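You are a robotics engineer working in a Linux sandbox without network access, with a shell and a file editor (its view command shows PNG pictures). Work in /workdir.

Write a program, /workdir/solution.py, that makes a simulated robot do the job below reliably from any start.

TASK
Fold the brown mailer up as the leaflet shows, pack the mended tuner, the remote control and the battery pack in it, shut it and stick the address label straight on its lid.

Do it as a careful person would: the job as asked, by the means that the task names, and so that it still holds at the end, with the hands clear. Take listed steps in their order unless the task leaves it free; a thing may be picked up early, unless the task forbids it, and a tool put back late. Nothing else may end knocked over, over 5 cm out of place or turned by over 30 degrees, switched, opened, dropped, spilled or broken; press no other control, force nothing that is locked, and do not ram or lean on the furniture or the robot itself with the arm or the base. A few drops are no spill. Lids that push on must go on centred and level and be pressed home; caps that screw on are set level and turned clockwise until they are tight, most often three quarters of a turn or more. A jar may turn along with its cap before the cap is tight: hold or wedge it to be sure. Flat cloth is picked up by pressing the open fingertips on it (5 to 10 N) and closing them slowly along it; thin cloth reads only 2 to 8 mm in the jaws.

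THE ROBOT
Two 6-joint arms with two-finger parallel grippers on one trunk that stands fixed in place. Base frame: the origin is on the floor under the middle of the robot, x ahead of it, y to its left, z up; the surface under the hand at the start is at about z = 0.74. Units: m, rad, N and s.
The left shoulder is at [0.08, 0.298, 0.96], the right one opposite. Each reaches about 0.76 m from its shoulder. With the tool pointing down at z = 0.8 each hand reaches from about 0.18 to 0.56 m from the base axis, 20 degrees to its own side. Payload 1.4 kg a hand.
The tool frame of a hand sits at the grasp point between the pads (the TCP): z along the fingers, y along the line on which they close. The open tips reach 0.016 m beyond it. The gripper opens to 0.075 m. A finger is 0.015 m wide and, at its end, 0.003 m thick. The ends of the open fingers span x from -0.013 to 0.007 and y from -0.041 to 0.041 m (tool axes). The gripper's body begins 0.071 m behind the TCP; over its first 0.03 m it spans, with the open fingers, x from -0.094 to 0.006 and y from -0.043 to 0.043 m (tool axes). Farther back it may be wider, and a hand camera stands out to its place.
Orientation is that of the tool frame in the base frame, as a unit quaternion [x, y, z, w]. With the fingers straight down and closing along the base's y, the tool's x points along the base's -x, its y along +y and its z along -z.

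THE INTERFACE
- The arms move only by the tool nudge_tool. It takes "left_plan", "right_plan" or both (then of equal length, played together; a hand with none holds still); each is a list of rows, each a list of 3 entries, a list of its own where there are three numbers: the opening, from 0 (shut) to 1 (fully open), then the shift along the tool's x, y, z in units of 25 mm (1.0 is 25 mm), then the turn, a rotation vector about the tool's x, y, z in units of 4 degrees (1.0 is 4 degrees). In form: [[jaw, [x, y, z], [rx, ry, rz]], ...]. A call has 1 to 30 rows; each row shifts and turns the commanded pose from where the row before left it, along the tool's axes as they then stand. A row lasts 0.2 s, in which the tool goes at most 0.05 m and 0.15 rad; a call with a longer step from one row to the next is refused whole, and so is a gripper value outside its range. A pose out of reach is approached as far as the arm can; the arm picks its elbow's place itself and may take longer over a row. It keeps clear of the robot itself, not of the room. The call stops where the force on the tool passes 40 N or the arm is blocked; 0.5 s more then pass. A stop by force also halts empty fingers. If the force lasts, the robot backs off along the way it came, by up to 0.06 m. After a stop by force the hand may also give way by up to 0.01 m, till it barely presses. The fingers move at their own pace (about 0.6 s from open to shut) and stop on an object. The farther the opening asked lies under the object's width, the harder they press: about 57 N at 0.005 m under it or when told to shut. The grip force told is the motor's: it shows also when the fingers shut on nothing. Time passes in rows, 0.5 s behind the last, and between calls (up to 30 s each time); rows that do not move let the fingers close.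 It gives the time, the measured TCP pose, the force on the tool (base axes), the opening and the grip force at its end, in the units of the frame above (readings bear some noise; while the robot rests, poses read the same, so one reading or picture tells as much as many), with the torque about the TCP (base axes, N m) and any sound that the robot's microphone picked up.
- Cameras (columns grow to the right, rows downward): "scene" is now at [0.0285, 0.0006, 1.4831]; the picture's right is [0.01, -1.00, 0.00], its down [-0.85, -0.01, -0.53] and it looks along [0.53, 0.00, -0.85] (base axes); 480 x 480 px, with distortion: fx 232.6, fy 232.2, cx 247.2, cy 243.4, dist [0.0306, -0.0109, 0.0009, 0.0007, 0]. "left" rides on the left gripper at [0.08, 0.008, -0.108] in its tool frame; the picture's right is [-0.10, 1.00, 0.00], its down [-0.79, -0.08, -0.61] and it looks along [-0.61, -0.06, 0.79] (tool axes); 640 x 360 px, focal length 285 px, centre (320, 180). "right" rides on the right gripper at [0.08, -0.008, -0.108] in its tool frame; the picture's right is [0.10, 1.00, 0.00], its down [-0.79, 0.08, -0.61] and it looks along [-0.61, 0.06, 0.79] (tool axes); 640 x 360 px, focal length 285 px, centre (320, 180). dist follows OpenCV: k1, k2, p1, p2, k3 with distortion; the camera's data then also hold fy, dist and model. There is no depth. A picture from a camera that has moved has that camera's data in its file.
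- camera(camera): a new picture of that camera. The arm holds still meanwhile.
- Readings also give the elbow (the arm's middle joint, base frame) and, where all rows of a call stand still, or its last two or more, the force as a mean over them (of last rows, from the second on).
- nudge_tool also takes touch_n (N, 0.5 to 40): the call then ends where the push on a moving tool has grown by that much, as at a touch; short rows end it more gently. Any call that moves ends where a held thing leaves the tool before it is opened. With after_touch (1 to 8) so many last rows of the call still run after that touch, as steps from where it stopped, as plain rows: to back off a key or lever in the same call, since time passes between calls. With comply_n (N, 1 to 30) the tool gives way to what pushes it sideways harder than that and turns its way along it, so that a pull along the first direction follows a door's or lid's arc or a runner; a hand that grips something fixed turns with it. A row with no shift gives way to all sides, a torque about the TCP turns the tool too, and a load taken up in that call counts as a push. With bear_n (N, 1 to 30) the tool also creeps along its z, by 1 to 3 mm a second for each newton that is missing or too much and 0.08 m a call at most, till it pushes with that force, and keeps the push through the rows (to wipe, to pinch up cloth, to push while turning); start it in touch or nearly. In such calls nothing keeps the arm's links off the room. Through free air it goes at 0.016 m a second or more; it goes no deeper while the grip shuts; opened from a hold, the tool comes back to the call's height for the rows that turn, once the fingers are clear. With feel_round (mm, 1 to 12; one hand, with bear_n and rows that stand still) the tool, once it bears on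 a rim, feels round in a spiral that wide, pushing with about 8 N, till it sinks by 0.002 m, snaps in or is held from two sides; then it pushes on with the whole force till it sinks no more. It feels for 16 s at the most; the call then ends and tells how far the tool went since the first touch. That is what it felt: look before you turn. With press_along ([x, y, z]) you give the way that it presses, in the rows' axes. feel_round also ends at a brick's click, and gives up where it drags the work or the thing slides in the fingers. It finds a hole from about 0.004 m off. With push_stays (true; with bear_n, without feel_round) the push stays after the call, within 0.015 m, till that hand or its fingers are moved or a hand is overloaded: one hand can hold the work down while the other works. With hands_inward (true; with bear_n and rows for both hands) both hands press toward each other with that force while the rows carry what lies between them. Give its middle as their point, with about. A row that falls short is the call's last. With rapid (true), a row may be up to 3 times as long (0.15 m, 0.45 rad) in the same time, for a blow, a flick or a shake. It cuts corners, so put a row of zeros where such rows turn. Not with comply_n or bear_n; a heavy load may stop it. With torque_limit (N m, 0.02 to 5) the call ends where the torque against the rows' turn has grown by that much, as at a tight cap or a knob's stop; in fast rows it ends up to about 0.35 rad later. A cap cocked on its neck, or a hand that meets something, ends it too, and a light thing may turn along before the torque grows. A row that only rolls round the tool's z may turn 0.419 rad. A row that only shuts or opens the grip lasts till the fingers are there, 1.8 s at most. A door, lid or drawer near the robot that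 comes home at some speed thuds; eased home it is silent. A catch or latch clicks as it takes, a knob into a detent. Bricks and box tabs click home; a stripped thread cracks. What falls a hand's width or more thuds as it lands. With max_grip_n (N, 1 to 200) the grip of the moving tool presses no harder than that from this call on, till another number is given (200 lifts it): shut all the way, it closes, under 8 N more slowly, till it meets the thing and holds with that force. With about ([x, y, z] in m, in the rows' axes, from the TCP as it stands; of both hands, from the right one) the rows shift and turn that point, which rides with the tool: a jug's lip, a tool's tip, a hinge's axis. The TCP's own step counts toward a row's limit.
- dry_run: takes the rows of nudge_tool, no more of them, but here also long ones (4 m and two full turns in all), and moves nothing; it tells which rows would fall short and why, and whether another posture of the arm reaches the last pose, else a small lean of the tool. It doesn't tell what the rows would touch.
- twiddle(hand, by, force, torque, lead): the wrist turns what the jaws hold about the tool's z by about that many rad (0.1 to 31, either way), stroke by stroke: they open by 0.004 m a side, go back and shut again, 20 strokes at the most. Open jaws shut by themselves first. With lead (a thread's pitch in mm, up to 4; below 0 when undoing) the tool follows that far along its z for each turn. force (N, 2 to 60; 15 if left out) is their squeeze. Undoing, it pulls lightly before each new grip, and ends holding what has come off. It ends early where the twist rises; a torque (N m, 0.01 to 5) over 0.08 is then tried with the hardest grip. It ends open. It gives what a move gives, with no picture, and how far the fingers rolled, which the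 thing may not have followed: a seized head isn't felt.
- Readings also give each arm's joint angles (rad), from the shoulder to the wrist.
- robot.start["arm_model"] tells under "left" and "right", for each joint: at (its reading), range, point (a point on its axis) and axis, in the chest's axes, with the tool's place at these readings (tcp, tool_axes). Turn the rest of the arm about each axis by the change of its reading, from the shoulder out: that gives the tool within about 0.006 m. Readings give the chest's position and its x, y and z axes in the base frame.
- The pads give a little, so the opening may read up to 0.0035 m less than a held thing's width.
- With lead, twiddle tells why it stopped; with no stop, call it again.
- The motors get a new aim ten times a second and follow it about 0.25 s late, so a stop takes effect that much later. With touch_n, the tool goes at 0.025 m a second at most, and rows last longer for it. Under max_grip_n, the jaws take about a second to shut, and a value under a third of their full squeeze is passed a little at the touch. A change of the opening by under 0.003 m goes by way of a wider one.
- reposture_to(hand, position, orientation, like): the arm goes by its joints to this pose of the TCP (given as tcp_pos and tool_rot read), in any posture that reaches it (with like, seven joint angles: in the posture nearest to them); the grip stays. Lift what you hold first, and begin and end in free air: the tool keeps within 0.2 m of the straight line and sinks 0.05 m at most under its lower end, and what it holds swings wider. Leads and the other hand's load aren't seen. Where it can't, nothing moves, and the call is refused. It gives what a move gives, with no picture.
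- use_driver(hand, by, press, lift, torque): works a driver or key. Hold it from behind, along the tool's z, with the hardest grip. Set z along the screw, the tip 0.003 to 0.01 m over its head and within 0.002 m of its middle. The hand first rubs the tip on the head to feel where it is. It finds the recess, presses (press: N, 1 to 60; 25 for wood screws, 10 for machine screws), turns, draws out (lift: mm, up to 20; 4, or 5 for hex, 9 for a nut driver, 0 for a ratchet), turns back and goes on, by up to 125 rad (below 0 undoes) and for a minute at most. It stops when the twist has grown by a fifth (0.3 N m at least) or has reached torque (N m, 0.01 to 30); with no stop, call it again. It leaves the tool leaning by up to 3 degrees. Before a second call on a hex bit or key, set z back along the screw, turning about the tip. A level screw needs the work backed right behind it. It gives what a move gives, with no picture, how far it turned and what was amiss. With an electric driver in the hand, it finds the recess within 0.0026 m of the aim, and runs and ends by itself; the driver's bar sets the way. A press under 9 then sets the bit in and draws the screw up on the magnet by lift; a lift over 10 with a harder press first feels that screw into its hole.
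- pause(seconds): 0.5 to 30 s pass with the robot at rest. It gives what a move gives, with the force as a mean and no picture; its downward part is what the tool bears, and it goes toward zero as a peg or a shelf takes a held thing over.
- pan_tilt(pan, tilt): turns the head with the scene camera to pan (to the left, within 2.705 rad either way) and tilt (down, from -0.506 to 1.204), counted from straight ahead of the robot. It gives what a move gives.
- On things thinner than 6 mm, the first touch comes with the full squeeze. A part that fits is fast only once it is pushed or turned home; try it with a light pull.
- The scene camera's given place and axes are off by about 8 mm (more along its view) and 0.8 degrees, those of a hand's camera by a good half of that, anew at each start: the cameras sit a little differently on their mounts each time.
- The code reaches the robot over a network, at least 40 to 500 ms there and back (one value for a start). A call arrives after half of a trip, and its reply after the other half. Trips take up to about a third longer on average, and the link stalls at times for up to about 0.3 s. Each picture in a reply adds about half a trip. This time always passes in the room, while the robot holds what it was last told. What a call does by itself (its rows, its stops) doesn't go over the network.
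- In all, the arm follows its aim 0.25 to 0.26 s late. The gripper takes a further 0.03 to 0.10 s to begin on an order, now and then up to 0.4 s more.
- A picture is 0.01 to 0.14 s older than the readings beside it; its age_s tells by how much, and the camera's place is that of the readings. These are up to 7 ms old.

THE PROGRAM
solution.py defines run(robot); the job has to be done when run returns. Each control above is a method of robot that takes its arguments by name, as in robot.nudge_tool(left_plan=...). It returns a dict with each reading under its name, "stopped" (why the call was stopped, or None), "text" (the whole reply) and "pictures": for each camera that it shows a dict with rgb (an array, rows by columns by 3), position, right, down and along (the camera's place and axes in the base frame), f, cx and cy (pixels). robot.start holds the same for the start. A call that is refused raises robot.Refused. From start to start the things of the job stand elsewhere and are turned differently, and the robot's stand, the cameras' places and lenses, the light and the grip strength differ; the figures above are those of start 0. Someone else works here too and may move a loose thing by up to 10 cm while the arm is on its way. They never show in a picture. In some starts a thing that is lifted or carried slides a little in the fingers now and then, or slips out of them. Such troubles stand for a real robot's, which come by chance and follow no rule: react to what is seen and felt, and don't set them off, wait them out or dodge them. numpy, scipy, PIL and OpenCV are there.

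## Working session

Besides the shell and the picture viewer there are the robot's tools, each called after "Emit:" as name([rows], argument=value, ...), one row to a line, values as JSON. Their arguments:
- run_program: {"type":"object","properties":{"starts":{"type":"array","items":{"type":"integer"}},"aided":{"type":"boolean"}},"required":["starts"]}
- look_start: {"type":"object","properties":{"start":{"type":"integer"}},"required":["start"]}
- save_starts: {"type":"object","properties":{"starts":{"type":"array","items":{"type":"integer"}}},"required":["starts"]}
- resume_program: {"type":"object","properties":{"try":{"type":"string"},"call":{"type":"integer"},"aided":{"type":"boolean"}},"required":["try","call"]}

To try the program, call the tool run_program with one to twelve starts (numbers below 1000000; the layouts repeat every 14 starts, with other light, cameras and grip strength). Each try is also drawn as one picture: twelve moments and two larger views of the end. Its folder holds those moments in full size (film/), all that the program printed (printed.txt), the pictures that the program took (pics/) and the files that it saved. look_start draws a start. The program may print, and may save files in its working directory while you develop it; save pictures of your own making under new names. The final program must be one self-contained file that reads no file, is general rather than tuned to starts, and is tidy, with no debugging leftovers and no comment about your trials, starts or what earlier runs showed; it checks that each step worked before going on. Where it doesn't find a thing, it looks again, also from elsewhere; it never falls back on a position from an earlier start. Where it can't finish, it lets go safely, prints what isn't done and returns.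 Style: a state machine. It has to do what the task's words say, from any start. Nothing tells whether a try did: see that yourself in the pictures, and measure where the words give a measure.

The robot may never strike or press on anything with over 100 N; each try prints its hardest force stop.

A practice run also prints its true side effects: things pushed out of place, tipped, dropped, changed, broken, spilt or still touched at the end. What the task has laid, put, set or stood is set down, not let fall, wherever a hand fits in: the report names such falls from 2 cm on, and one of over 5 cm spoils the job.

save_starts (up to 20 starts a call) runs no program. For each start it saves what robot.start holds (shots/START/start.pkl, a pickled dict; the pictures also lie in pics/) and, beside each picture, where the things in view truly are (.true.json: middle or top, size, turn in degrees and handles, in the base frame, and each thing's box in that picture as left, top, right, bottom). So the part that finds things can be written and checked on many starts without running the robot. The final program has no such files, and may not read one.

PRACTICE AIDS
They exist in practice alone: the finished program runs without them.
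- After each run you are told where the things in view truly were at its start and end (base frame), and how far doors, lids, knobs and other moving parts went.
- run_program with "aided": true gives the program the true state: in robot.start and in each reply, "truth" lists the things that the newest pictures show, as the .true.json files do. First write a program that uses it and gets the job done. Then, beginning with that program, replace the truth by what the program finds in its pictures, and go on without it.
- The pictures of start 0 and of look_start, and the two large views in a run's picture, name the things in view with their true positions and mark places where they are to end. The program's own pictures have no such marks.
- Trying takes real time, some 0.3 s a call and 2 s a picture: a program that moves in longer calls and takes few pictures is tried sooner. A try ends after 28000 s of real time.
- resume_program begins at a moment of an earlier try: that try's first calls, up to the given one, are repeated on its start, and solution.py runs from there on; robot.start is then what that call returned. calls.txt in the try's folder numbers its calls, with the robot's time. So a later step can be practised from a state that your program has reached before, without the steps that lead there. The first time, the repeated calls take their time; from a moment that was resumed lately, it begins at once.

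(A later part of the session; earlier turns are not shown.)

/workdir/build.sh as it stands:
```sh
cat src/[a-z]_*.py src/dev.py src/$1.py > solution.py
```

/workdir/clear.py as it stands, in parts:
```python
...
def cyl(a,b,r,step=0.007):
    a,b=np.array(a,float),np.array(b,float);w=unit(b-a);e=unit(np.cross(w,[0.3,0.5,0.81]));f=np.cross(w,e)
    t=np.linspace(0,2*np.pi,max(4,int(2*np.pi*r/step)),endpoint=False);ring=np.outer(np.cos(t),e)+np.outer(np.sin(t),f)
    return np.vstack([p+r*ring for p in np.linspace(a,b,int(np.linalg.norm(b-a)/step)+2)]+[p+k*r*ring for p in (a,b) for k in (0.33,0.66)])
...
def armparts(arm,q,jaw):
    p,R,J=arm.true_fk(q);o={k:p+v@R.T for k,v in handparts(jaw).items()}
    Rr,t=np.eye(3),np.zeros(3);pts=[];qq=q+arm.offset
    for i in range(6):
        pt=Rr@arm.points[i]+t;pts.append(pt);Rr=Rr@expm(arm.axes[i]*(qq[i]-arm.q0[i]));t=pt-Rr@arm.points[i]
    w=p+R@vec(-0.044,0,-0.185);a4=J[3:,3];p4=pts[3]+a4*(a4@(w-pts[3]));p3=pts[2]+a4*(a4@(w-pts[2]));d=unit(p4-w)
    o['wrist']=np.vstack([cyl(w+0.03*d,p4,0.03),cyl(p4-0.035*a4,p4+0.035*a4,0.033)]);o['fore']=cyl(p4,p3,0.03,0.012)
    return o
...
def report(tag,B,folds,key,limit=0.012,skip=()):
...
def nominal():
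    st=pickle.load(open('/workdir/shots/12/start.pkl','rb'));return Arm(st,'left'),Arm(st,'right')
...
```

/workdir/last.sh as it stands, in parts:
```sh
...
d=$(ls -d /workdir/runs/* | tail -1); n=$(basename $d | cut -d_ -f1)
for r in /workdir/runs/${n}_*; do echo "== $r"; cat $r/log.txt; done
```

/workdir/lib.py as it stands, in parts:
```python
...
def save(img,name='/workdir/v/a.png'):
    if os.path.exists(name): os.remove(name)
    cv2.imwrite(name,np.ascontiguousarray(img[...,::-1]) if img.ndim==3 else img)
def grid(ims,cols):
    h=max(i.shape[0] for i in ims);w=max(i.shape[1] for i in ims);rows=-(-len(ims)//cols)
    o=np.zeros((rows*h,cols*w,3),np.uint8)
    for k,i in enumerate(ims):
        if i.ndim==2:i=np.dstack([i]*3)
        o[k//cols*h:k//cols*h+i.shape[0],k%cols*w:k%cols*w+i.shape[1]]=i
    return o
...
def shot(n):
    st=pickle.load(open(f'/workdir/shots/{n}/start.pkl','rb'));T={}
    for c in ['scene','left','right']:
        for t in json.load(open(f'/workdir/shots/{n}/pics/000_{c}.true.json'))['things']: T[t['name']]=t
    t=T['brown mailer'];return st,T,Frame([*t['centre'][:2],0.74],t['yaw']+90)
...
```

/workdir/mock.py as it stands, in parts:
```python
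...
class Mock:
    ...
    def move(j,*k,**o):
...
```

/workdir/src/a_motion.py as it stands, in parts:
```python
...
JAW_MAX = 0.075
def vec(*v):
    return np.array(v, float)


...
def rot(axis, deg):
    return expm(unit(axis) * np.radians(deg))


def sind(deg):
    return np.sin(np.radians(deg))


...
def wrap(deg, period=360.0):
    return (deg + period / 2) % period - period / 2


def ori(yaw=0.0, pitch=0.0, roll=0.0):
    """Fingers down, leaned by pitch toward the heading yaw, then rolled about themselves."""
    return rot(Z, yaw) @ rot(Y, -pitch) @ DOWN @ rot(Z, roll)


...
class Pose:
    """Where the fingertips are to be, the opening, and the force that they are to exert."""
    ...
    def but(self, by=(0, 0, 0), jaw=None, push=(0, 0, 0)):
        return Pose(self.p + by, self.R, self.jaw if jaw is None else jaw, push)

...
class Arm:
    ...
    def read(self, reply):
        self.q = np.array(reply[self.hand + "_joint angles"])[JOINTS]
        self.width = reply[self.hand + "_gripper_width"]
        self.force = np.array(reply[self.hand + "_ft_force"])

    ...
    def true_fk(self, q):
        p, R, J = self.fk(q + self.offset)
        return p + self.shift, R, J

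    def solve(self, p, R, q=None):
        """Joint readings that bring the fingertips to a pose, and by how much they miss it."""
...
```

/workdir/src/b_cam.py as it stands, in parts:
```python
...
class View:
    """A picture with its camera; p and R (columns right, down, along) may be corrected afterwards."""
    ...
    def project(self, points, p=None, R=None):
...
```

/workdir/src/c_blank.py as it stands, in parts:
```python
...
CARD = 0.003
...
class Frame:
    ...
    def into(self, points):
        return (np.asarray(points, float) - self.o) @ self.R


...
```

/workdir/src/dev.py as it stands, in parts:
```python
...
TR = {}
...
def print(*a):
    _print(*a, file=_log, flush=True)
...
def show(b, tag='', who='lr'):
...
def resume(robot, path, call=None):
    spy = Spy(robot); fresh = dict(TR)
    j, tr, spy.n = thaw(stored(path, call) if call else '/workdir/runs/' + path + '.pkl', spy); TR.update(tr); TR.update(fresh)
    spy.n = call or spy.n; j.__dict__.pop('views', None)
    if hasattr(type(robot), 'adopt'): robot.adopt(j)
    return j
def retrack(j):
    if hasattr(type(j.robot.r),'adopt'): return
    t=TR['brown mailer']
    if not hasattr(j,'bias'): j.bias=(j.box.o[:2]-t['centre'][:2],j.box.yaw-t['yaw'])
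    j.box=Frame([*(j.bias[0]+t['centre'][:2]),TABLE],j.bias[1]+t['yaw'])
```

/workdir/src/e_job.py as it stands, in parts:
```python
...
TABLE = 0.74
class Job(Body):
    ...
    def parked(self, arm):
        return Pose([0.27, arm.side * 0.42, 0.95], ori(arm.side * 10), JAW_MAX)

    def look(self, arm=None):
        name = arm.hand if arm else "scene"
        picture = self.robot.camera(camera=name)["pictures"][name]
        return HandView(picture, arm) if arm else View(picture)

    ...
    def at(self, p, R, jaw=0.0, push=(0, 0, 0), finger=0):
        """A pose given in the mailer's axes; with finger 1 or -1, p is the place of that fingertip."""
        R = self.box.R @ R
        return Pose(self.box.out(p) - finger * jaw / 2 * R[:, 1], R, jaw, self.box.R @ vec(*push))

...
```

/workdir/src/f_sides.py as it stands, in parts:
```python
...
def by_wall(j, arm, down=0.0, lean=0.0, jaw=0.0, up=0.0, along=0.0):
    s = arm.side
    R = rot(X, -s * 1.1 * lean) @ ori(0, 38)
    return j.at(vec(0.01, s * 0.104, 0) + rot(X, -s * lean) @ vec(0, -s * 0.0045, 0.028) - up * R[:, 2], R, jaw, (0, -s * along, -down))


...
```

```bash
cd /workdir; cat > /tmp/c.py <<'EOF'
import sys;sys.path.insert(0,'/workdir')
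from clear import *
ims=[]
for n in range(14):
    st,T,B=shot(n);s=f'{n}'
    for k,o in (('mended tuner',0),('remote control',90),('battery pack',0)):
        t=T[k];d=vec(*t['centre'][:2])-(0.06,0.3);b=np.degrees(np.arctan2(d[1],d[0]))
        s+=f" | {k[:3]} r{np.linalg.norm(d):.2f} b{b:.0f} long{wrap(t['yaw']+o-b,180):.0f} {np.round(np.array(t['size'])*1000).astype(int)}"
    print(s)
L,R=nominal()
for p in (0,15,30,40,45,50,55):
    r=0.4
    while L.solve(vec(0.06+r,0.3,0.746),ori(0,p))[1]<0.002: L.q_goal=L.solve(vec(0.06+r,0.3,0.746),ori(0,p))[0];r+=0.005
    print(p,round(r,3),end='; ')
ims=[cv2.resize(shot(n)[0]['pictures']['scene']['rgb'][110:370,60:440],None,fx=1.4,fy=1.4) for n in (0,2,8,13)]
save(grid(ims,2))
EOF
python3 /tmp/c.py
```

```text
0 | men r0.72 b2 long-34 [99 54 18] | rem r0.33 b14 long-37 [ 40 132  16] | bat r0.54 b10 long81 [54 26 16]
1 | men r0.23 b-9 long-4 [99 54 18] | rem r0.38 b4 long-14 [ 40 132  16] | bat r0.60 b-6 long25 [54 26 16]
2 | men r0.53 b-2 long9 [99 54 18] | rem r0.30 b-10 long78 [ 40 132  16] | bat r0.69 b-10 long-54 [54 26 16]
3 | men r0.51 b-17 long45 [99 54 18] | rem r0.31 b-8 long8 [ 40 132  16] | bat r0.27 b-36 long-17 [54 26 16]
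4 | men r0.46 b-14 long-23 [99 54 18] | rem r0.26 b-12 long7 [ 40 132  16] | bat r0.59 b-2 long48 [54 26 16]
5 | men r0.49 b5 long-18 [99 54 18] | rem r0.29 b9 long-7 [ 40 132  16] | bat r0.63 b1 long63 [54 26 16]
6 | men r0.44 b7 long-26 [99 54 18] | rem r0.29 b15 long7 [ 40 132  16] | bat r0.58 b-3 long-35 [54 26 16]
7 | men r0.42 b-17 long41 [99 54 18] | rem r0.18 b-25 long24 [ 40 132  16] | bat r0.51 b-8 long-35 [54 26 16]
8 | men r0.38 b-9 long13 [99 54 18] | rem r0.19 b-19 long37 [ 40 132  16] | bat r0.46 b-19 long45 [54 26 16]
9 | men r0.58 b2 long-4 [99 54 18] | rem r0.29 b24 long-8 [ 40 132  16] | bat r0.55 b12 long71 [54 26 16]
10 | men r0.45 b-1 long-33 [99 54 18] | rem r0.26 b6 long-37 [ 40 132  16] | bat r0.57 b-2 long66 [54 26 16]
11 | men r0.49 b-8 long13 [99 54 18] | rem r0.30 b-0 long9 [ 40 132  16] | bat r0.66 b-10 long55 [54 26 16]
12 | men r0.44 b-1 long-0 [99 54 18] | rem r0.27 b1 long0 [ 40 132  16] | bat r0.61 b-5 long-61 [54 26 16]
13 | men r0.45 b3 long32 [99 54 18] | rem r0.25 b12 long-8 [ 40 132  16] | bat r0.18 b-8 long-89 [54 26 16]
0 0.5; 15 0.565; 30 0.635; 40 0.675; 45 0.695; 50 0.71; 55 0.725; 
```

View /workdir/v/a.png

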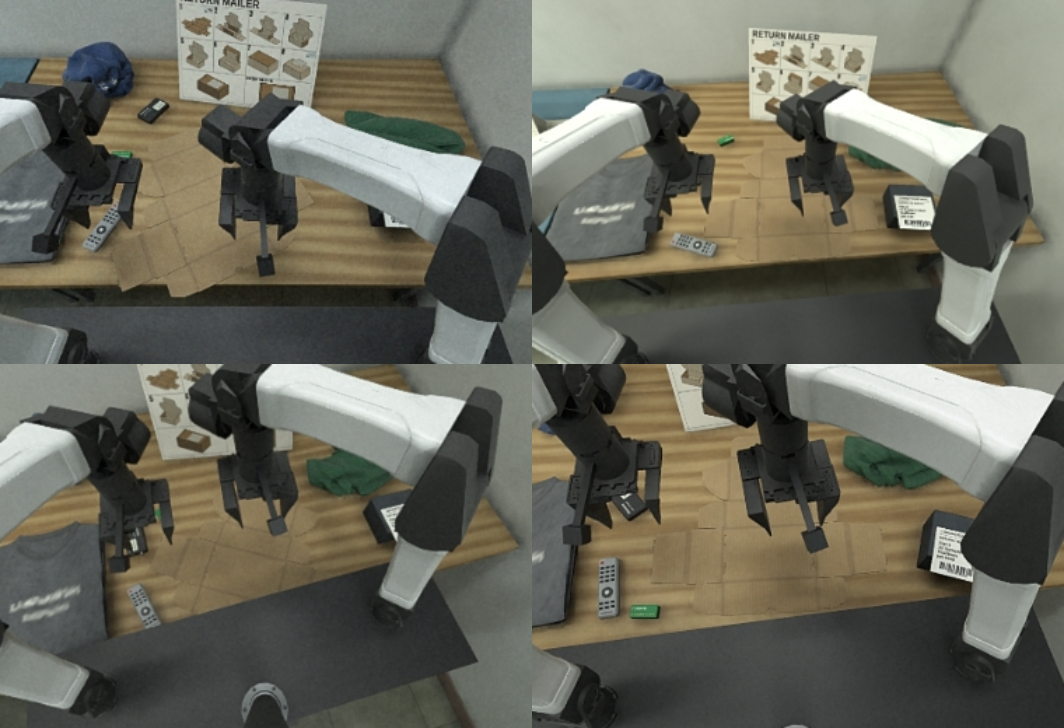

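```bash
cd /workdir && cat > src/exp40.py <<'EOF'
def run(robot):
    j=resume(robot,'058_start12',215)
    L,R=j.left,j.right;retrack(j)
    for name,turn,width,pitch,u,v,lean in (('remote control',90,0.04,0,-0.032,0,11),('battery pack',90,0.054,30,0.022,-0.062,-6),('mended tuner',0,0.054,0,0.026,0.02,-7)):
        t=TR[name];yaw=wrap(t['yaw']+turn,180)
        grip=Pose([*t['centre'][:2],TABLE+0.003+0.006*sind(pitch)],ori(yaw,pitch),min(JAW_MAX,width+0.03))
        j.move({L:grip.but(0.07*Z)},speed=0.2);j.look(L);j.move({L:grip.but(0.015*Z)},speed=0.08);j.move({L:grip},speed=0.025)
        j.move({L:grip.but(jaw=0)},rest=3,max_grip_n=200);show(j,f'grip {L.width}','l')
        put=j.at((u,v,CARD+0.003+0.006*sind(pitch)+width/2*abs(sind(lean))),rot(Y,lean)@ori(-90,pitch))
        j.move({L:grip.but(0.11*Z,jaw=0)},{L:put.but(0.11*Z-0.3*u*j.box.R[:,0])},speed=0.15);show(j,f'over {L.width}','l')
        j.move({L:put.but(0.012*Z)},speed=0.08);j.move({L:put},speed=0.025);show(j,f'down {L.width}','l')
        j.move({L:put.but(jaw=width+0.006)},rest=3);j.move({L:put.but(0.11*Z-0.3*u*j.box.R[:,0],jaw=width+0.006)},speed=0.1);j.look(L);show(j,'up','l')
        print(name,j.box.into(TR[name]['centre']),TR[name]['yaw']-j.box.yaw);retrack(j)
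        j.move({L:j.at((-0.02,0.22,0.14),ori(-45,10),0.075)},speed=0.2)
    j.move({L:j.parked(L)},speed=0.2);j.look();show(j,'end')
EOF
bash build.sh exp40 && python3 mock.py 12; sed -i 's#cat $r/log.txt#cat $r/log.txt | sed -E "s/ (lfe|rfe|lbe|rbe|lo|lt|li|ro|rt|ri)=(8[89]|9[0-2])\\\\b//g" | cut -c1-240#' last.sh; cat last.sh
```

```text
time 80 calls 31
#220 8s grip 0.0 <- room 15 f- remote l 1/4; room -7 f+ remote l 1/4
#221 13s over 0.0 <- miss left 0.0134 [ 0.7561  0.9935  0.7705  1.4359  1.4781; room 14 f+ remote l 1/22
#223 17s down 0.0 <- miss left 0.011 [ 0.766   1.2612  0.6554  1.4106  1.471  
#226 22s up <- miss left 0.0134 [ 0.7561  0.9935  0.7705  1.4359  1.4782
#232 34s grip 0.0 <- miss left 0.0074 [ 0.2595  0.4207  1.6347  0.979   1.4981; miss left 0.004 [0.1407 1.2894 0.42   0.977  1.8609 0.545; miss left 0.0031 [0.1408 1.3929 0.42   0.8994 1.8621 0.55; room 10 f- battery l 4/5; room 10 f- battery l 1/4; room -8 f+ battery l 1/4
#233 40s over 0.0 <- miss left 0.0072 [ 0.719   0.7806  1.1868  0.8002  1.2467; room 14 f+ battery l 1/26
#244 60s grip 0.0 <- room 10 f+ mended l 4/5; room 10 f+ mended l 1/4; room -9 f+ mended l 1/4
#245 66s over 0.0 <- room 12 f+ mended l 1/22
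#!/bin/bash
d=$(ls -d /workdir/runs/* | tail -1); n=$(basename $d | cut -d_ -f1)
for r in /workdir/runs/${n}_*; do echo "== $r"; cat $r/log.txt | sed -E "s/ (lfe|rfe|lbe|rbe|lo|lt|li|ro|rt|ri)=(8[89]|9[0-2])\\b//g" | cut -c1-240; done
```

Emit:
resume_program(try="058_start12", call=215, aided=true)

```text
start 12: the program ran to its end; ended at 518 s after 20 calls; force stops 0; side effects: parcel flap is still touched; parcel cells is still touched; picture: runs/061_start12/film.png
truly, at the start (base frame, m): brown mailer middle [0.362, -0.005, 0.741], turned -93.0 degrees; mended tuner middle [0.496, 0.295, 0.749], turned -1.0 degrees; brown mailer inside top [0.366, -0.006, 0.743], turned -93.0 degrees; remote control middle [0.332, 0.303, 0.748], turned -89.0 degrees; battery pack middle [0.663, 0.245, 0.748], turned -66.0 degrees; address label middle [0.358, -0.433, 0.815], turned -68.0 degrees; brown mailer left inner wall middle [0.374, 0.213, 0.741], turned to 0.0 degrees (shut 90.0, open 0.0); brown mailer left wall top middle [0.372, 0.174, 0.741], turned to 0.0 degrees (shut 90.0, open 0.0); brown mailer right outer wall middle [0.354, -0.145, 0.741], turned to 0.0 degrees (shut 90.0, open 0.0); brown mailer right front ear middle [0.256, -0.129, 0.741], turned to -0.0 degrees (shut 90.0, open 0.0); brown mailer left outer wall middle [0.37, 0.134, 0.741], turned to 0.0 degrees (shut 90.0, open 0.0); brown mailer right wall top middle [0.352, -0.185, 0.741], turned to 0.0 degrees (shut 90.0, open 0.0); brown mailer front wall middle [0.262, 0.0, 0.741], turned to 0.0 degrees (shut 90.0, open 0.0); brown mailer left front ear middle [0.27, 0.129, 0.741], turned to -0.0 degrees (shut 90.0, open 0.0); brown mailer right inner wall middle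 [0.35, -0.224, 0.741], turned to 0.0 degrees (shut 90.0, open 0.0); brown mailer right back ear middle [0.454, -0.14, 0.741], turned to 0.0 degrees (shut 90.0, open 0.0)
truly, at the end (base frame, m): brown mailer middle [0.291, -0.056, 0.742], turned -99.0 degrees; brown mailer inside top [0.295, -0.057, 0.743], turned -99.0 degrees; remote control middle [0.252, -0.052, 0.751], turned 173.0 degrees; battery pack middle [0.459, -0.094, 0.815], turned 175.0 degrees; address label middle [0.358, -0.433, 0.815], turned -68.0 degrees; brown mailer lid middle [0.366, -0.068, 0.876], turned to -0.6 degrees (shut 90.0, open 0.0); brown mailer back wall middle [0.357, -0.066, 0.778], turned to 85.2 degrees (shut 90.0, open 0.0); brown mailer left lid wing middle [0.383, 0.05, 0.877], turned to 1.9 degrees (shut 90.0, open 0.0); brown mailer right lid wing middle [0.349, -0.186, 0.877], turned to -1.2 degrees (shut 90.0, open 0.0); brown mailer tuck flap middle [0.375, -0.069, 0.971], turned to -0.6 degrees (shut 90.0, open 0.0); brown mailer right back ear middle [0.313, -0.161, 0.779], turned to 89.5 degrees (shut 90.0, open 0.0); brown mailer left wall top middle [0.306, 0.043, 0.815], turned to 82.1 degrees (shut 90.0, open 0.0); brown mailer left inner wall middle [0.306, 0.039, 0.779], turned to 97.3 degrees (shut 90.0, open 0.0); brown mailer right wall top middle [0.276, -0.155, 0.814], turned to 90.7 degrees (shut 90.0, open 0.0); brown mailer right inner wall middle [0.276, -0.152, 0.778], turned to 88.8 degrees (shut 90.0, open 0.0); brown mailer right outer wall middle [0.275, -0.159, 0.778], turned to 89.6 degrees (shut 90.0, open 0.0)
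truly, parts that move: brown mailer left inner wall turns from 90 (shut) to 0 (open) degrees: 0 at the start, 0 to 97.3 on the way, 97.3 at the end; brown mailer left wall top turns from 90 (shut) to 0 (open) degrees: 0 at the start, 0 to 82.2 on the way, 82.1 at the end; brown mailer right outer wall turns from 90 (shut) to 0 (open) degrees: 0 at the start, 0 to 89.6 on the way, 89.6 at the end; brown mailer right front ear turns from 90 (shut) to 0 (open) degrees: -0 at the start, -0 to 89.5 on the way, 89.5 at the end; brown mailer left outer wall turns from 90 (shut) to 0 (open) degrees: 0 at the start, 0 to 89.6 on the way, 89.6 at the end; brown mailer right wall top turns from 90 (shut) to 0 (open) degrees: 0 at the start, 0 to 90.8 on the way, 90.7 at the end; brown mailer front wall turns from 90 (shut) to 0 (open) degrees: 0 at the start, 0 to 84.7 on the way, 84.6 at the end; brown mailer left front ear turns from 90 (shut) to 0 (open) degrees: -0 at the start, -0 to 89.5 on the way, 89.5 at the end
```

```bash
cd /workdir && bash last.sh
```

```text
== /workdir/runs/061_start12
#220 484s grip 0.0392: box(417,-3,741) y-6 t0 F=85 B=88 lt=82 li=97 lw=1 | l(-120,295,-0)e(-3,-0,-3)r(0,1,0)F(2,0,0)
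   !! miss left 0.0116 [ 0.7623  0.97    0.8163  1.4359  1.485  -0.8733]
#221 489s over 0.0392: box(421,-3,743) y-9 t1 F=85 B=88 lt=82 li=97 | l(-29,4,111)e(-6,4,-9)r(-3,-4,-0)F(-8,5,-1)
   !! miss left 0.0092 [ 0.7716  1.1949  0.7882  1.3497  1.4779 -0.8673]
#223 493s down 0.0392: box(421,-3,743) y-9 t1 F=85 B=87 lt=82 li=97 | l(-32,0,12)e(0,0,2)r(0,-0,-0)F(2,-1,5)
   !! miss left 0.0116 [ 0.7623  0.97    0.8163  1.4359  1.4851 -0.8733]
#226 496s up: box(422,-5,741) y-5 t0 F=85 B=85 Lid=-2 lt=82 li=97 lw=1 | l(-30,4,114)e(-7,4,-6)r(-3,-4,-0)F(6,-5,0)
remote control [-0.0295 -0.0042  0.011 ] 183.53643538470317
   !! miss left 0.0061 [ 0.2508  0.4432  1.6017  0.9938  1.4918 -0.569 ]
   !! miss left 0.004 [0.1407 1.2894 0.42   0.977  1.8609 0.5454]
   !! miss left 0.0031 [0.1408 1.3929 0.42   0.8994 1.8621 0.55  ]
#232 508s grip 0.053: box(422,-5,741) y-5 t0 B=85 Lid=-2 T=-1 lt=82 li=97 lw=1 | l(216,272,5)e(-2,-1,-1)r(-0,-0,-0)F(-3,0,2)
   !! miss left 0.0072 [ 0.7174  0.7733  1.1982  0.8086  1.2323 -0.8489]
#233 514s over 0.053: box(291,-56,742) y-9 t0 B=85 Lid=4 T=-1 lt=82 li=97 lw=2 rw=-1 | l(10,-59,113)e(-5,3,-9)r(1,1,-0)F(-7,4,-1)
   !! the left forearm leant on something, up to 10 N
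   !! the left forearm leant on something, up to 14 N | stopped in row 4 (left hand): the arm was blocked (forearm on something outside); the commanded pose is now the measured one
#235 518s HALT: box(291,-56,742) y-9 t0 B=85 Lid=-1 T=-1 lt=82 li=97 lw=2 rw=-1 | l(47,-80,73)e(25,-18,61)r(-4,-6,-0)F(1,-0,-1) r(-109,-428,211)e(-0,-1,1)r(-0,0,0)F(-1,1,-0)
```

```bash
cd /workdir && cat > /tmp/c.py <<'EOF'
import sys;sys.path.insert(0,'/workdir')
from clear import *
ims=[]
for n in (0,8,13,2):
    st,T,B=shot(n);v=View(st['pictures']['scene']);k=4
    im=cv2.resize(v.rgb,None,fx=k,fy=k,interpolation=cv2.INTER_CUBIC);im=(255*(im/255.)**0.55).astype(np.uint8)
    A=Arm(st,'right');P=armparts(A,A.q,0.075)
    p,R,J=A.true_fk(A.q);w=p+R@vec(-0.044,0,-0.185);a5=J[3:,4];a4=J[3:,3];e=np.cross(a4,a5)
    for name,c in (('wrist',(255,0,0)),('motor',(0,255,0)),('plate',(0,0,255))):
        h=cv2.convexHull(((v.project(P[name])+0.5)*k).astype(np.int32));cv2.polylines(im,[h],True,c,1)
    for d in np.arange(-0.1,0.101,0.02):
        cv2.circle(im,tuple(((v.project(w+d*a5)+0.5)*k).astype(int)),3,(255,255,0) if abs(d)>1e-6 else (255,0,255),-1)
    print(a5,a4,e)
    x,y=((v.project(w))*k).astype(int);ims.append(im[max(y-180,0):y+260,x-250:x+300])
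save(grid(ims,2))
EOF
python3 /tmp/c.py
```

```text
[-0.6578 -0.7532  0.0054] [-0.7532  0.6578 -0.    ] [0.0036 0.0041 1.    ]
[-0.7383 -0.6742 -0.0187] [-0.6743  0.7384  0.    ] [-0.0138 -0.0126  0.9998]
[-0.6895 -0.7243  0.0055] [-0.7243  0.6895 -0.    ] [0.0038 0.004  1.    ]
[-0.8139 -0.581   0.0024] [-0.581   0.8139  0.    ] [0.0019 0.0014 1.    ]
```

View /workdir/v/a.png

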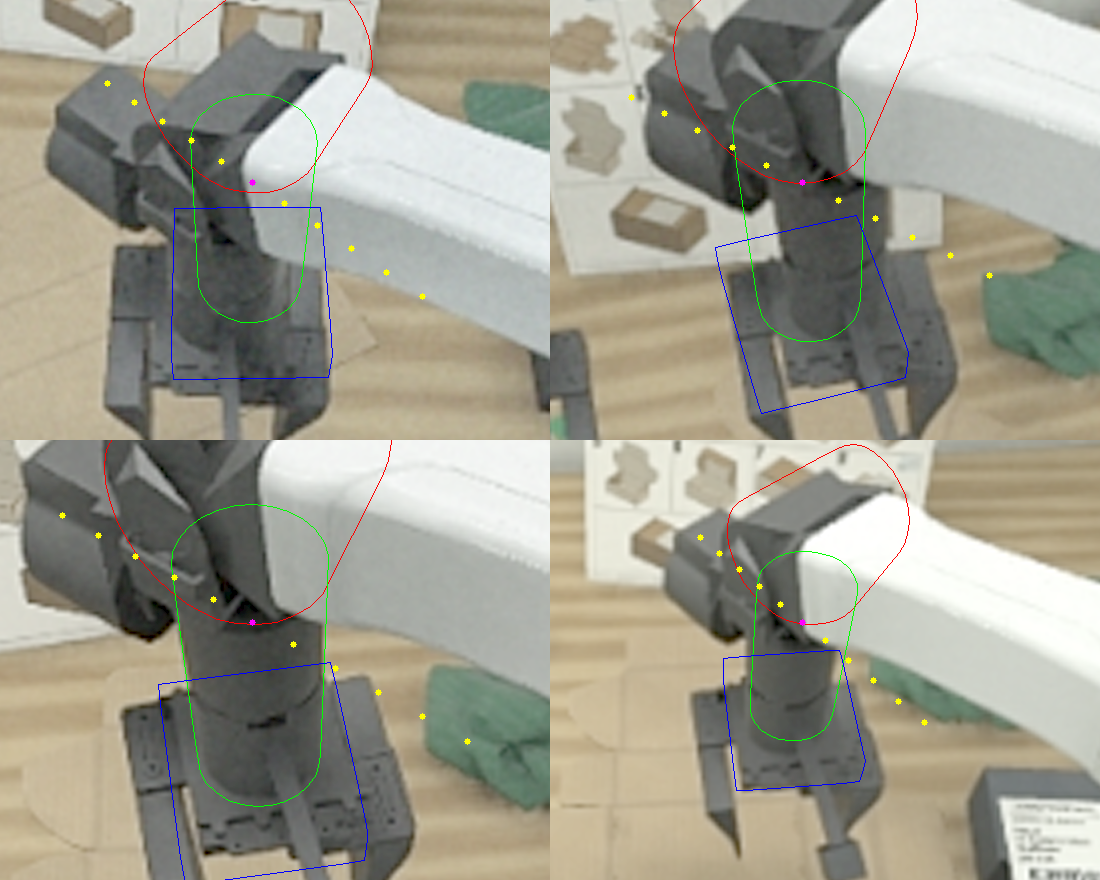

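```bash
cd /workdir
python3 - <<'EOF'
s=open('clear.py').read()
s=s.replace("o['fore']=cyl(p4,p3,0.03,0.012)","o['fore']=cyl(p4,p3,0.03,0.012);o['knob']=cyl(w-0.04*J[3:,4],w-0.1*J[3:,4],0.034)")
open('clear.py','w').write(s)
EOF
cat > /tmp/c.py <<'EOF'
import sys;sys.path.insert(0,'/workdir')
from clear import *
L,R=nominal()
j=Job.__new__(Job)
TRAY={'front':88,'back':89,**{(k,s):90 for k in ('outer','top','inner','front ear','back ear') for s in (1,-1)}}
for x,y,yaw in ((0.38,-0.03,35),(0.38,-0.03,45),(0.4,-0.03,50)):
    j.box=B=Frame([x,y,TABLE],yaw);print('x',x,y,yaw)
    report('hold',B,TRAY,{R:by_wall(j,R,jaw=0.009)},skip=('outer-','top-','inner-','front ear-','back ear-'))
    for name,width,pitch,u,v,lean in (('rem',0.04,0,-0.032,0,11),('bat',0.054,20,0.022,-0.062,-5),('bat',0.054,45,0.018,-0.062,-5),('tun',0.054,0,0.026,0.02,-11),('tun',0.054,25,0.024,0.02,-11),('tun',0.054,50,0.02,-0.01,-11)):
        for up in (0.1,0):
            put=j.at((u-up*sind(-lean),v,up+CARD+0.003+0.006*sind(pitch)+width/2*abs(sind(lean))),rot(Y,lean)@ori(-90,pitch),width+0.004)
            report(f'{name}{pitch} {up}',B,TRAY,{L:put},limit=0.01,skip=('floor',))
EOF
python3 /tmp/c.py
```

```text
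x 0.38 -0.03 35
hold | r q[ 25  29 125 -12  84  -8] plate/top-:8 plate/inner-:9 plate/outer-:9 plate/front ear-:12
rem0 0.1 | l q[ 44  62  36  82  79 -11]
rem0 0 | l q[47 66 53 63 79 -9] f+/inner-:2 f+/top-:2 f-/inner-:2 f-/top-:2 plate/inner-:2 plate/top-:2 f-/front:6 f+/back ear-:7 f-/front ear-:7 f+/outer-:9 f-/outer-:9 plate/back ear-:9 plate/outer-:9
bat20 0.1 | l q[47 50 60 50 92 -9] f+/lid:8 f+/tuck:9
bat20 0 | l q[ 46  57  69  32  92 -10] f+/inner-:0 f+/lid:0 f+/top-:0 f+/wing-:0 f-/top-:0 f+/back:1 f-/inner-:1 f-/outer-:1 f-/front ear-:2 f+/back ear-:5 f+/outer-:5 plate/lid:7 plate/wing-:9 plate/back:10
bat45 0.1 | l q[ 46  30 104   1  87 -10] f+/lid:10
bat45 0 | l q[ 45  44 108 -17  86 -11] cam/outer+:0 f+/back:0 f+/lid:0 cam/back ear+:2 cam/front ear+:2 cam/inner+:2 cam/top+:5 plate/back:9 knob/inner+:10 knob/top+:10 plate/lid:10 cam/table:22
tun0 0.1 | l q[ 50  51  57  70 101  -5]
tun0 0 | l q[ 48  59  67  53 101  -8] f+/lid:3 f+/back:4
tun25 0.1 | l q[ 49  25 101  27  97 -10]
tun25 0 | l q[ 46  38 108   7  96 -13] f+/lid:3 f+/back:4
tun50 0.1 | l q[ 48  18 125 -14  92 -13]
tun50 0 | l q[ 45  37 128 -36  89 -15] f+/back:3 f+/lid:4 cam/outer+:10 cam/top+:10 cam/table:10
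x 0.38 -0.03 45
hold | r q[ 24  32 119  -8  77 -17] plate/top-:8 plate/inner-:9 plate/outer-:9 plate/front ear-:12
rem0 0.1 | l q[43 61 40 79 79 -2]
rem0 0 | l q[46 65 54 60 79  1] f+/inner-:2 f+/top-:2 f-/inner-:2 f-/top-:2 plate/inner-:2 plate/top-:2 f-/front:6 f+/back ear-:7 f-/front ear-:7 f+/outer-:9 f-/outer-:9 plate/back ear-:9 plate/outer-:9
bat20 0.1 | l q[46 50 59 51 95  0] f+/lid:8 f+/tuck:9
bat20 0 | l q[45 57 69 33 95 -1] f+/inner-:0 f+/lid:0 f+/top-:0 f+/wing-:0 f-/top-:0 f+/back:1 f-/inner-:1 f-/outer-:1 f-/front ear-:2 f+/back ear-:5 f+/outer-:5 plate/lid:7 plate/wing-:9 plate/back:10
bat45 0.1 | l q[ 47  30 103   1  95  -2] f+/lid:10
bat45 0 | l q[ 46  44 108 -17  94  -3] cam/outer+:0 f+/back:0 f+/lid:0 cam/back ear+:2 cam/front ear+:2 cam/inner+:2 cam/top+:5 plate/back:9 plate/lid:10 cam/table:22
tun0 0.1 | l q[ 49  54  53  74 101   4]
tun0 0 | l q[ 47  60  65  55 101   2] f+/lid:3 f+/back:4
tun25 0.1 | l q[ 51  27  99  29 102   0]
tun25 0 | l q[ 48  38 107   9 101  -2] f+/lid:3 f+/back:4
tun50 0.1 | l q[ 51  19 123 -13 102  -5]
tun50 0 | l q[ 48  37 128 -35  99  -7] f+/back:3 f+/lid:4 cam/outer+:10 cam/top+:10 cam/table:10
x 0.4 -0.03 50
hold | r q[ 23  36 111  -2  74 -22] plate/top-:8 plate/inner-:9 plate/outer-:9 plate/front ear-:12
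rem0 0.1 | l q[42 65 31 82 79  2]
rem0 0 | l q[44 70 45 64 79  4] f+/inner-:2 f+/top-:2 f-/inner-:2 f-/top-:2 plate/inner-:2 plate/top-:2 f-/front:6 f+/back ear-:7 f-/front ear-:7 f+/outer-:9 f-/outer-:9 plate/back ear-:9 plate/outer-:9
bat20 0.1 | l q[44 55 50 55 96  2] f+/lid:8 f+/tuck:9
bat20 0 | l q[43 61 62 37 96  1] f+/inner-:0 f+/lid:0 f+/top-:0 f+/wing-:0 f-/top-:0 f+/back:1 f-/inner-:1 f-/outer-:1 f-/front ear-:2 f+/back ear-:5 f+/outer-:5 plate/lid:7 plate/wing-:9 plate/back:10
bat45 0.1 | l q[45 33 99  3 97  0] f+/lid:10
bat45 0 | l q[ 44  46 104 -15  96  -1] cam/outer+:0 f+/back:0 f+/lid:0 cam/back ear+:2 cam/front ear+:2 cam/inner+:2 cam/top+:5 plate/back:9 plate/lid:10 cam/table:22
tun0 0.1 | l q[ 47  60  41  80 101   7]
tun0 0 | l q[ 45  64  57  60 101   5] f+/lid:3 f+/back:4
tun25 0.1 | l q[ 49  30  94  32 104   4]
tun25 0 | l q[ 46  41 102  12 103   1] f+/lid:3 f+/back:4
tun50 0.1 | l q[ 50  22 119 -11 105  -2]
tun50 0 | l q[ 47  39 123 -32 102  -4] f+/back:3 f+/lid:4 cam/outer+:10 cam/top+:10 cam/table:10
```

```bash
cd /workdir && cat > src/exp40.py <<'EOF'
def shift(j,H,to):
    up=0.08*Z-0.01*j.box.R[:,0]
    j.move({H:j.at((-0.02,H.side*0.2,0.13),ori(0,38),0.04)},{H:by_wall(j,H,jaw=0.04).but(up)},speed=0.2);j.move({H:by_wall(j,H,jaw=0.04)},speed=0.08)
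    j.move({H:by_wall(j,H)},rest=3,max_grip_n=200);show(j,f'held {H.width}')
    j.box=to;j.move({H:by_wall(j,H).but(0.002*Z)},speed=0.06);j.move({H:by_wall(j,H,jaw=0.035)},rest=3)
    j.move({H:by_wall(j,H,jaw=0.035).but(0.08*Z-0.01*j.box.R[:,0])},speed=0.1);j.move({H:j.at((-0.04,H.side*0.22,0.13),ori(0,38),0.04)},{H:j.parked(H)},speed=0.2);j.look();show(j,'moved');retrack(j)
def run(robot):
    j=resume(robot,'058_start12',215)
    L,R=j.left,j.right;retrack(j)
    shift(j,R,Frame([0.38,-0.02,TABLE],38))
    for name,turn,width,pitch,pp,u,v,lean in (('remote control',90,0.04,5,5,-0.032,0.008,10),('mended tuner',0,0.054,20,20,0.024,0.03,-12),('battery pack',90,0.054,35,23,0.024,-0.048,-12)):
        t=TR[name];yaw=wrap(t['yaw']+turn,180);via=j.at((-0.05,0.21,0.13),ori(-60,15),0.075)
        grip=Pose([*t['centre'][:2],TABLE+0.004+0.006*sind(pitch)],ori(yaw,pitch),min(JAW_MAX,width+0.03))
        j.move({L:grip.but(0.07*Z)},speed=0.2);j.look(L);j.move({L:grip.but(0.015*Z)},speed=0.08);j.move({L:grip},speed=0.025)
        j.move({L:grip.but(jaw=0)},rest=3,max_grip_n=200);show(j,f'grip {L.width}','l')
        put=j.at((u,v,CARD+0.003+0.006*sind(pitch)+width/2*abs(sind(lean))),rot(Y,lean)@ori(-90,pp));up=0.11*Z-0.5*u*j.box.R[:,0]
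        j.move({L:grip.but(0.05*Z,jaw=0)},{L:via.but(jaw=0)},{L:put.but(up)},speed=0.15);show(j,f'over {L.width}','l')
        j.move({L:put.but(0.1*up)},speed=0.08);j.move({L:put},speed=0.025);show(j,f'down {L.width}','l')
        j.move({L:put.but(jaw=width+0.005)},rest=3);j.move({L:put.but(up,jaw=width+0.005)},speed=0.1);j.look(L);show(j,'up','l')
        print(name,j.box.into(TR[name]['centre']),TR[name]['yaw']-j.box.yaw);retrack(j)
        j.move({L:via},speed=0.2)
    j.move({L:j.parked(L)},speed=0.2);j.look();retrack(j)
    shift(j,R,Frame([0.45,0,TABLE],0))
EOF
bash build.sh exp40 && python3 mock.py 12 | sed -E 's/room -?[0-9]+ f[+-] [a-z]+ l [0-9/]+;?//g'
```

```text
time 115 calls 46
#228 26s grip 0.0 <-  
#229 31s over 0.0 <- 
#240 50s grip 0.0 <-   
#241 56s over 0.0 <- 
#252 75s grip 0.0 <-   
#254 83s over 0.0 <- 
```

Emit:
resume_program(try="058_start12", call=215, aided=true)

```text
start 12: the program ran to its end; ended at 583 s after 55 calls; force stops 0; side effects: none; picture: runs/062_start12/film.png
truly, at the start (base frame, m): brown mailer middle [0.362, -0.005, 0.741], turned -93.0 degrees; mended tuner middle [0.496, 0.295, 0.749], turned -1.0 degrees; brown mailer inside top [0.366, -0.006, 0.743], turned -93.0 degrees; remote control middle [0.332, 0.303, 0.748], turned -89.0 degrees; battery pack middle [0.663, 0.245, 0.748], turned -66.0 degrees; address label middle [0.358, -0.433, 0.815], turned -68.0 degrees; brown mailer left inner wall middle [0.374, 0.213, 0.741], turned to 0.0 degrees (shut 90.0, open 0.0); brown mailer left wall top middle [0.372, 0.174, 0.741], turned to 0.0 degrees (shut 90.0, open 0.0); brown mailer right outer wall middle [0.354, -0.145, 0.741], turned to 0.0 degrees (shut 90.0, open 0.0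); brown mailer right front ear middle [0.256, -0.129, 0.741], turned to -0.0 degrees (shut 90.0, open 0.0); brown mailer left outer wall middle [0.37, 0.134, 0.741], turned to 0.0 degrees (shut 90.0, open 0.0); brown mailer right wall top middle [0.352, -0.185, 0.741], turned to 0.0 degrees (shut 90.0, open 0.0); brown mailer front wall middle [0.262, 0.0, 0.741], turned to 0.0 degrees (shut 90.0, open 0.0); brown mailer left front ear middle [0.27, 0.129, 0.741], turned to -0.0 degrees (shut 90.0, open 0.0); brown mailer right inner wall middle [0.35, -0.224, 0.741], turned to 0.0 degrees (shut 90.0, open 0.0); brown mailer right back ear middle [0.454, -0.14, 0.741], turned to 0.0 degrees (shut 90.0, open 0.0)
truly, at the end (base frame, m): brown mailer middle [0.447, 0.002, 0.741], turned -89.0 degrees; mended tuner middle [0.472, -0.028, 0.761], turned -73.0 degrees; brown mailer inside top [0.451, 0.002, 0.743], turned -89.0 degrees; remote control middle [0.421, 0.01, 0.751], turned 179.0 degrees; battery pack middle [0.422, -0.117, 0.748], turned -179.0 degrees; address label middle [0.358, -0.433, 0.815], turned -68.0 degrees; label feeder middle [0.388, -0.421, 0.777], turned -68.0 degrees; folded grey t-shirt middle [0.458, 0.511, 0.769], turned -89.0 degrees; folded grey t-shirt middle [0.475, 0.516, 0.749], turned -91.0 degrees; brown mailer left wall top middle [0.445, 0.102, 0.815], turned to 82.1 degrees (shut 90.0, open 0.0); brown mailer left lid wing middle [0.511, 0.122, 0.877], turned to -1.0 degrees (shut 90.0, open 0.0); brown mailer right front ear middle [0.41, -0.099, 0.779], turned to 89.5 degrees (shut 90.0, open 0.0); brown mailer right wall top middle [0.449, -0.099, 0.815], turned to 87.8 degrees (shut 90.0, open 0.0); brown mailer right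 lid wing middle [0.515, -0.117, 0.877], turned to -1.4 degrees (shut 90.0, open 0.0); brown mailer left inner wall middle [0.445, 0.098, 0.779], turned to 97.2 degrees (shut 90.0, open 0.0); brown mailer right outer wall middle [0.449, -0.102, 0.778], turned to 89.6 degrees (shut 90.0, open 0.0)
truly, parts that move: brown mailer left inner wall turns from 90 (shut) to 0 (open) degrees: 0 at the start, 0 to 97.2 on the way, 97.2 at the end; brown mailer left wall top turns from 90 (shut) to 0 (open) degrees: 0 at the start, 0 to 82.2 on the way, 82.1 at the end; brown mailer right outer wall turns from 90 (shut) to 0 (open) degrees: 0 at the start, 0 to 90.3 on the way, 89.6 at the end; brown mailer right front ear turns from 90 (shut) to 0 (open) degrees: -0 at the start, -0 to 90 on the way, 89.5 at the end; brown mailer left outer wall turns from 90 (shut) to 0 (open) degrees: 0 at the start, 0 to 89.6 on the way, 89.6 at the end; brown mailer right wall top turns from 90 (shut) to 0 (open) degrees: 0 at the start, 0 to 90.9 on the way, 87.8 at the end; brown mailer front wall turns from 90 (shut) to 0 (open) degrees: 0 at the start, 0 to 84.7 on the way, 84.5 at the end; brown mailer left front ear turns from 90 (shut) to 0 (open) degrees: -0 at the start, -0 to 89.5 on the way, 89.5 at the end
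```

```bash
cd /workdir && bash last.sh
```

```text
== /workdir/runs/062_start12
#218 483s held 0.0086: box(418,-4,742) y-6 t0 F=85 B=88 Lid=2 li=97 rw=-1 | l(-194,406,209)e(-2,2,-1)r(-0,1,-0)F(-4,-2,-2) r(9,-99,25)e(-1,0,-3)r(-0,1,0)F(-0,0,-3)
#223 493s moved: box(380,-19,741) y38 t0 lt=82 lw=1 | l(186,417,210)e(1,3,-0)r(1,1,-0)F(-3,1,-2) r(-335,-246,208)e(-2,1,-2)r(1,1,0)F(-1,4,-1)
#228 501s grip 0.0392: box(380,-19,741) y38 t0 F=85 B=88 Lid=2 lt=82 lw=1 | l(158,285,3)e(-1,1,-1)r(1,1,0)F(-0,-0,-3)
#229 505s over 0.0392: box(380,-19,741) y38 t0 F=85 B=88 Lid=2 T=-1 lt=82 lw=1 | l(-18,13,114)e(-2,5,-6)r(2,0,-0)F(-1,7,-2)
#231 509s down 0.0392: box(380,-19,741) y38 t0 F=85 B=88 Lid=2 lt=82 | l(-31,10,9)e(1,2,-1)r(0,-0,0)F(0,-1,5)
#234 512s up: box(380,-19,741) y38 t0 F=84 B=88 Lid=2 T=-1 lt=82 lw=1 | l(-18,11,118)e(-2,3,-2)r(1,0,-0)F(-0,-2,-2)
remote control [-0.031   0.0052  0.011 ] -178.46356461529683
#240 522s grip 0.0532: box(407,32,741) y3 t0 F=84 B=88 Lid=2 T=-1 lt=82 lw=-1 | l(283,181,2)e(-2,3,-4)r(0,0,-0)F(2,0,-4)
#241 527s over 0.0532: box(404,21,741) y3 t0 F=84 B=88 Lid=3 T=-1 lt=82 | l(8,32,118)e(-4,2,-5)r(1,1,-0)F(-1,5,-2)
#243 531s down 0.0532: box(396,24,741) y2 t0 F=84 B=88 Lid=4 lt=82 rw=-1 | l(18,-4,37)e(-6,-34,23)r(-7,0,-1)F(-2,0,10)
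#246 534s up: box(386,29,741) y-1 t0 F=84 B=88 Lid=3 T=-1 lt=82 rw=-1 | l(13,32,122)e(1,2,-1)r(0,0,-0)F(1,1,-2)
mended tuner [0.0245 0.0004 0.023 ] -94.46356461529683
#252 545s grip 0.053: box(462,73,741) y-34 t0 F=84 B=88 Lid=1 T=-1 lt=82 lw=-1 | l(272,225,4)e(-1,2,-3)r(-0,0,0)F(2,-0,-2)
#254 552s over 0.053: box(462,73,741) y-34 t0 F=84 B=88 Lid=1 T=-1 lt=82 rw=-1 | l(10,-46,120)e(-2,2,-5)r(1,1,-0)F(-4,3,-1)
#256 556s down 0.053: box(474,99,741) y-31 t0 F=84 B=88 Lid=2 lt=82 rw=-1 | l(26,-61,22)e(2,-13,7)r(-2,-1,-1)F(-2,-2,5)
#259 560s up: box(479,109,741) y-31 t0 F=84 B=88 Lid=2 T=-1 lt=82 rw=-1 | l(10,-45,126)e(-2,3,0)r(0,0,0)F(-1,2,-1)
battery pack [ 0.0279 -0.062   0.008 ] 177.53643538470317
#265 573s held 0.0086: box(477,104,742) y-31 t0 F=84 B=88 Lid=2 lt=82 li=97 rw=-1 | l(-340,157,209)e(-1,-0,-1)r(-1,1,0)F(-3,-3,-1) r(9,-103,25)e(-1,-3,-3)r(-1,0,0)F(-1,-1,0)
#270 583s moved: box(447,2,741) y1 t0 lt=82 li=97 lw=-1 rw=-1 | l(-180,421,210)e(0,1,-0)r(0,1,0)F(-2,-0,-1) r(-183,-420,209)e(-3,-0,-1)r(0,1,-0)F(-4,2,-2)
```

```bash
cd /workdir && python3 - <<'EOF'
s=open('src/exp40.py').read()
s=s.replace("j=resume(robot,'058_start12',215)","j=resume(robot,'062_start12',234)").replace("    shift(j,R,Frame([0.38,-0.02,TABLE],38))\n","    hub=Pose((0.28,0.32,0.88),ori(-10,5),0.075);via=j.at((-0.06,0.21,0.13),ori(-60,5),0.075);j.move({L:via},{L:hub},speed=0.2)\n")
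s=s.replace("('remote control',90,0.04,5,5,-0.032,0.008,10),","").replace(";via=j.at((-0.05,0.21,0.13),ori(-60,15),0.075)","")
s=s.replace("{L:via.but(jaw=0)}","{L:hub.but(jaw=0)},{L:via.but(jaw=0)}").replace("j.move({L:via},speed=0.2)","j.move({L:via},{L:hub},speed=0.2)")
open('src/exp40.py','w').write(s)
EOF
bash build.sh exp40 && python3 mock.py 12 | sed -E 's/room -?[0-9]+ f[+-] [a-z]+ l [0-9/]+;?//g'
```

```text
time 80 calls 30
#240 12s grip 0.0 <-   
#241 18s over 0.0 <- 
#252 39s grip 0.0 <-   
#254 48s over 0.0 <- 
```

Emit:
resume_program(try="062_start12", call=234, aided=true)

```text
start 12: the program ran to its end; ended at 586 s after 36 calls; force stops 0; side effects: none; picture: runs/063_start12/film.png
truly, at the start (base frame, m): brown mailer middle [0.362, -0.005, 0.741], turned -93.0 degrees; mended tuner middle [0.496, 0.295, 0.749], turned -1.0 degrees; brown mailer inside top [0.366, -0.006, 0.743], turned -93.0 degrees; remote control middle [0.332, 0.303, 0.748], turned -89.0 degrees; battery pack middle [0.663, 0.245, 0.748], turned -66.0 degrees; address label middle [0.358, -0.433, 0.815], turned -68.0 degrees; brown mailer left inner wall middle [0.374, 0.213, 0.741], turned to 0.0 degrees (shut 90.0, open 0.0); brown mailer left wall top middle [0.372, 0.174, 0.741], turned to 0.0 degrees (shut 90.0, open 0.0); brown mailer right outer wall middle [0.354, -0.145, 0.741], turned to 0.0 degrees (shut 90.0, open 0.0); brown mailer right front ear middle [0.256, -0.129, 0.741], turned to -0.0 degrees (shut 90.0, open 0.0); brown mailer left outer wall middle [0.37, 0.134, 0.741], turned to 0.0 degrees (shut 90.0, open 0.0); brown mailer right wall top middle [0.352, -0.185, 0.741], turned to 0.0 degrees (shut 90.0, open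 0.0); brown mailer front wall middle [0.262, 0.0, 0.741], turned to 0.0 degrees (shut 90.0, open 0.0); brown mailer left front ear middle [0.27, 0.129, 0.741], turned to -0.0 degrees (shut 90.0, open 0.0); brown mailer right inner wall middle [0.35, -0.224, 0.741], turned to 0.0 degrees (shut 90.0, open 0.0); brown mailer right back ear middle [0.454, -0.14, 0.741], turned to 0.0 degrees (shut 90.0, open 0.0)
truly, at the end (base frame, m): brown mailer middle [0.449, 0.001, 0.741], turned -89.0 degrees; mended tuner middle [0.475, 0.031, 0.752], turned -90.0 degrees; brown mailer inside top [0.453, 0.001, 0.743], turned -89.0 degrees; remote control middle [0.41, 0.007, 0.751], turned 179.0 degrees; battery pack middle [0.471, -0.043, 0.751], turned 179.0 degrees; address label middle [0.358, -0.433, 0.815], turned -68.0 degrees; label feeder middle [0.388, -0.421, 0.777], turned -68.0 degrees; folded grey t-shirt middle [0.458, 0.511, 0.769], turned -89.0 degrees; folded grey t-shirt middle [0.475, 0.516, 0.749], turned -91.0 degrees; brown mailer left wall top middle [0.447, 0.101, 0.815], turned to 82.1 degrees (shut 90.0, open 0.0); brown mailer right front ear middle [0.413, -0.1, 0.779], turned to 89.5 degrees (shut 90.0, open 0.0); brown mailer left lid wing middle [0.521, 0.123, 0.877], turned to 1.0 degrees (shut 90.0, open 0.0); brown mailer right wall top middle [0.452, -0.099, 0.815], turned to 88.6 degrees (shut 90.0, open 0.0); brown mailer right lid wing middle [0.528, -0.116, 0.877], turned to -1.2 degrees (shut 90.0, open 0.0); brown mailer left inner wall middle [0.447, 0.098, 0.779], turned to 97.2 degrees (shut 90.0, open 0.0); brown mailer right outer wall middle [0.452, -0.102, 0.778], turned to 89.6 degrees (shut 90.0, open 0.0)
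truly, parts that move: brown mailer left inner wall turns from 90 (shut) to 0 (open) degrees: 0 at the start, 0 to 97.2 on the way, 97.2 at the end; brown mailer left wall top turns from 90 (shut) to 0 (open) degrees: 0 at the start, 0 to 82.2 on the way, 82.1 at the end; brown mailer right outer wall turns from 90 (shut) to 0 (open) degrees: 0 at the start, 0 to 89.8 on the way, 89.6 at the end; brown mailer right front ear turns from 90 (shut) to 0 (open) degrees: -0 at the start, -0 to 89.7 on the way, 89.5 at the end; brown mailer left outer wall turns from 90 (shut) to 0 (open) degrees: 0 at the start, 0 to 89.6 on the way, 89.6 at the end; brown mailer right wall top turns from 90 (shut) to 0 (open) degrees: 0 at the start, 0 to 90.9 on the way, 88.6 at the end; brown mailer front wall turns from 90 (shut) to 0 (open) degrees: 0 at the start, 0 to 84.7 on the way, 84.4 at the end; brown mailer left front ear turns from 90 (shut) to 0 (open) degrees: -0 at the start, -0 to 89.6 on the way, 89.5 at the end
```

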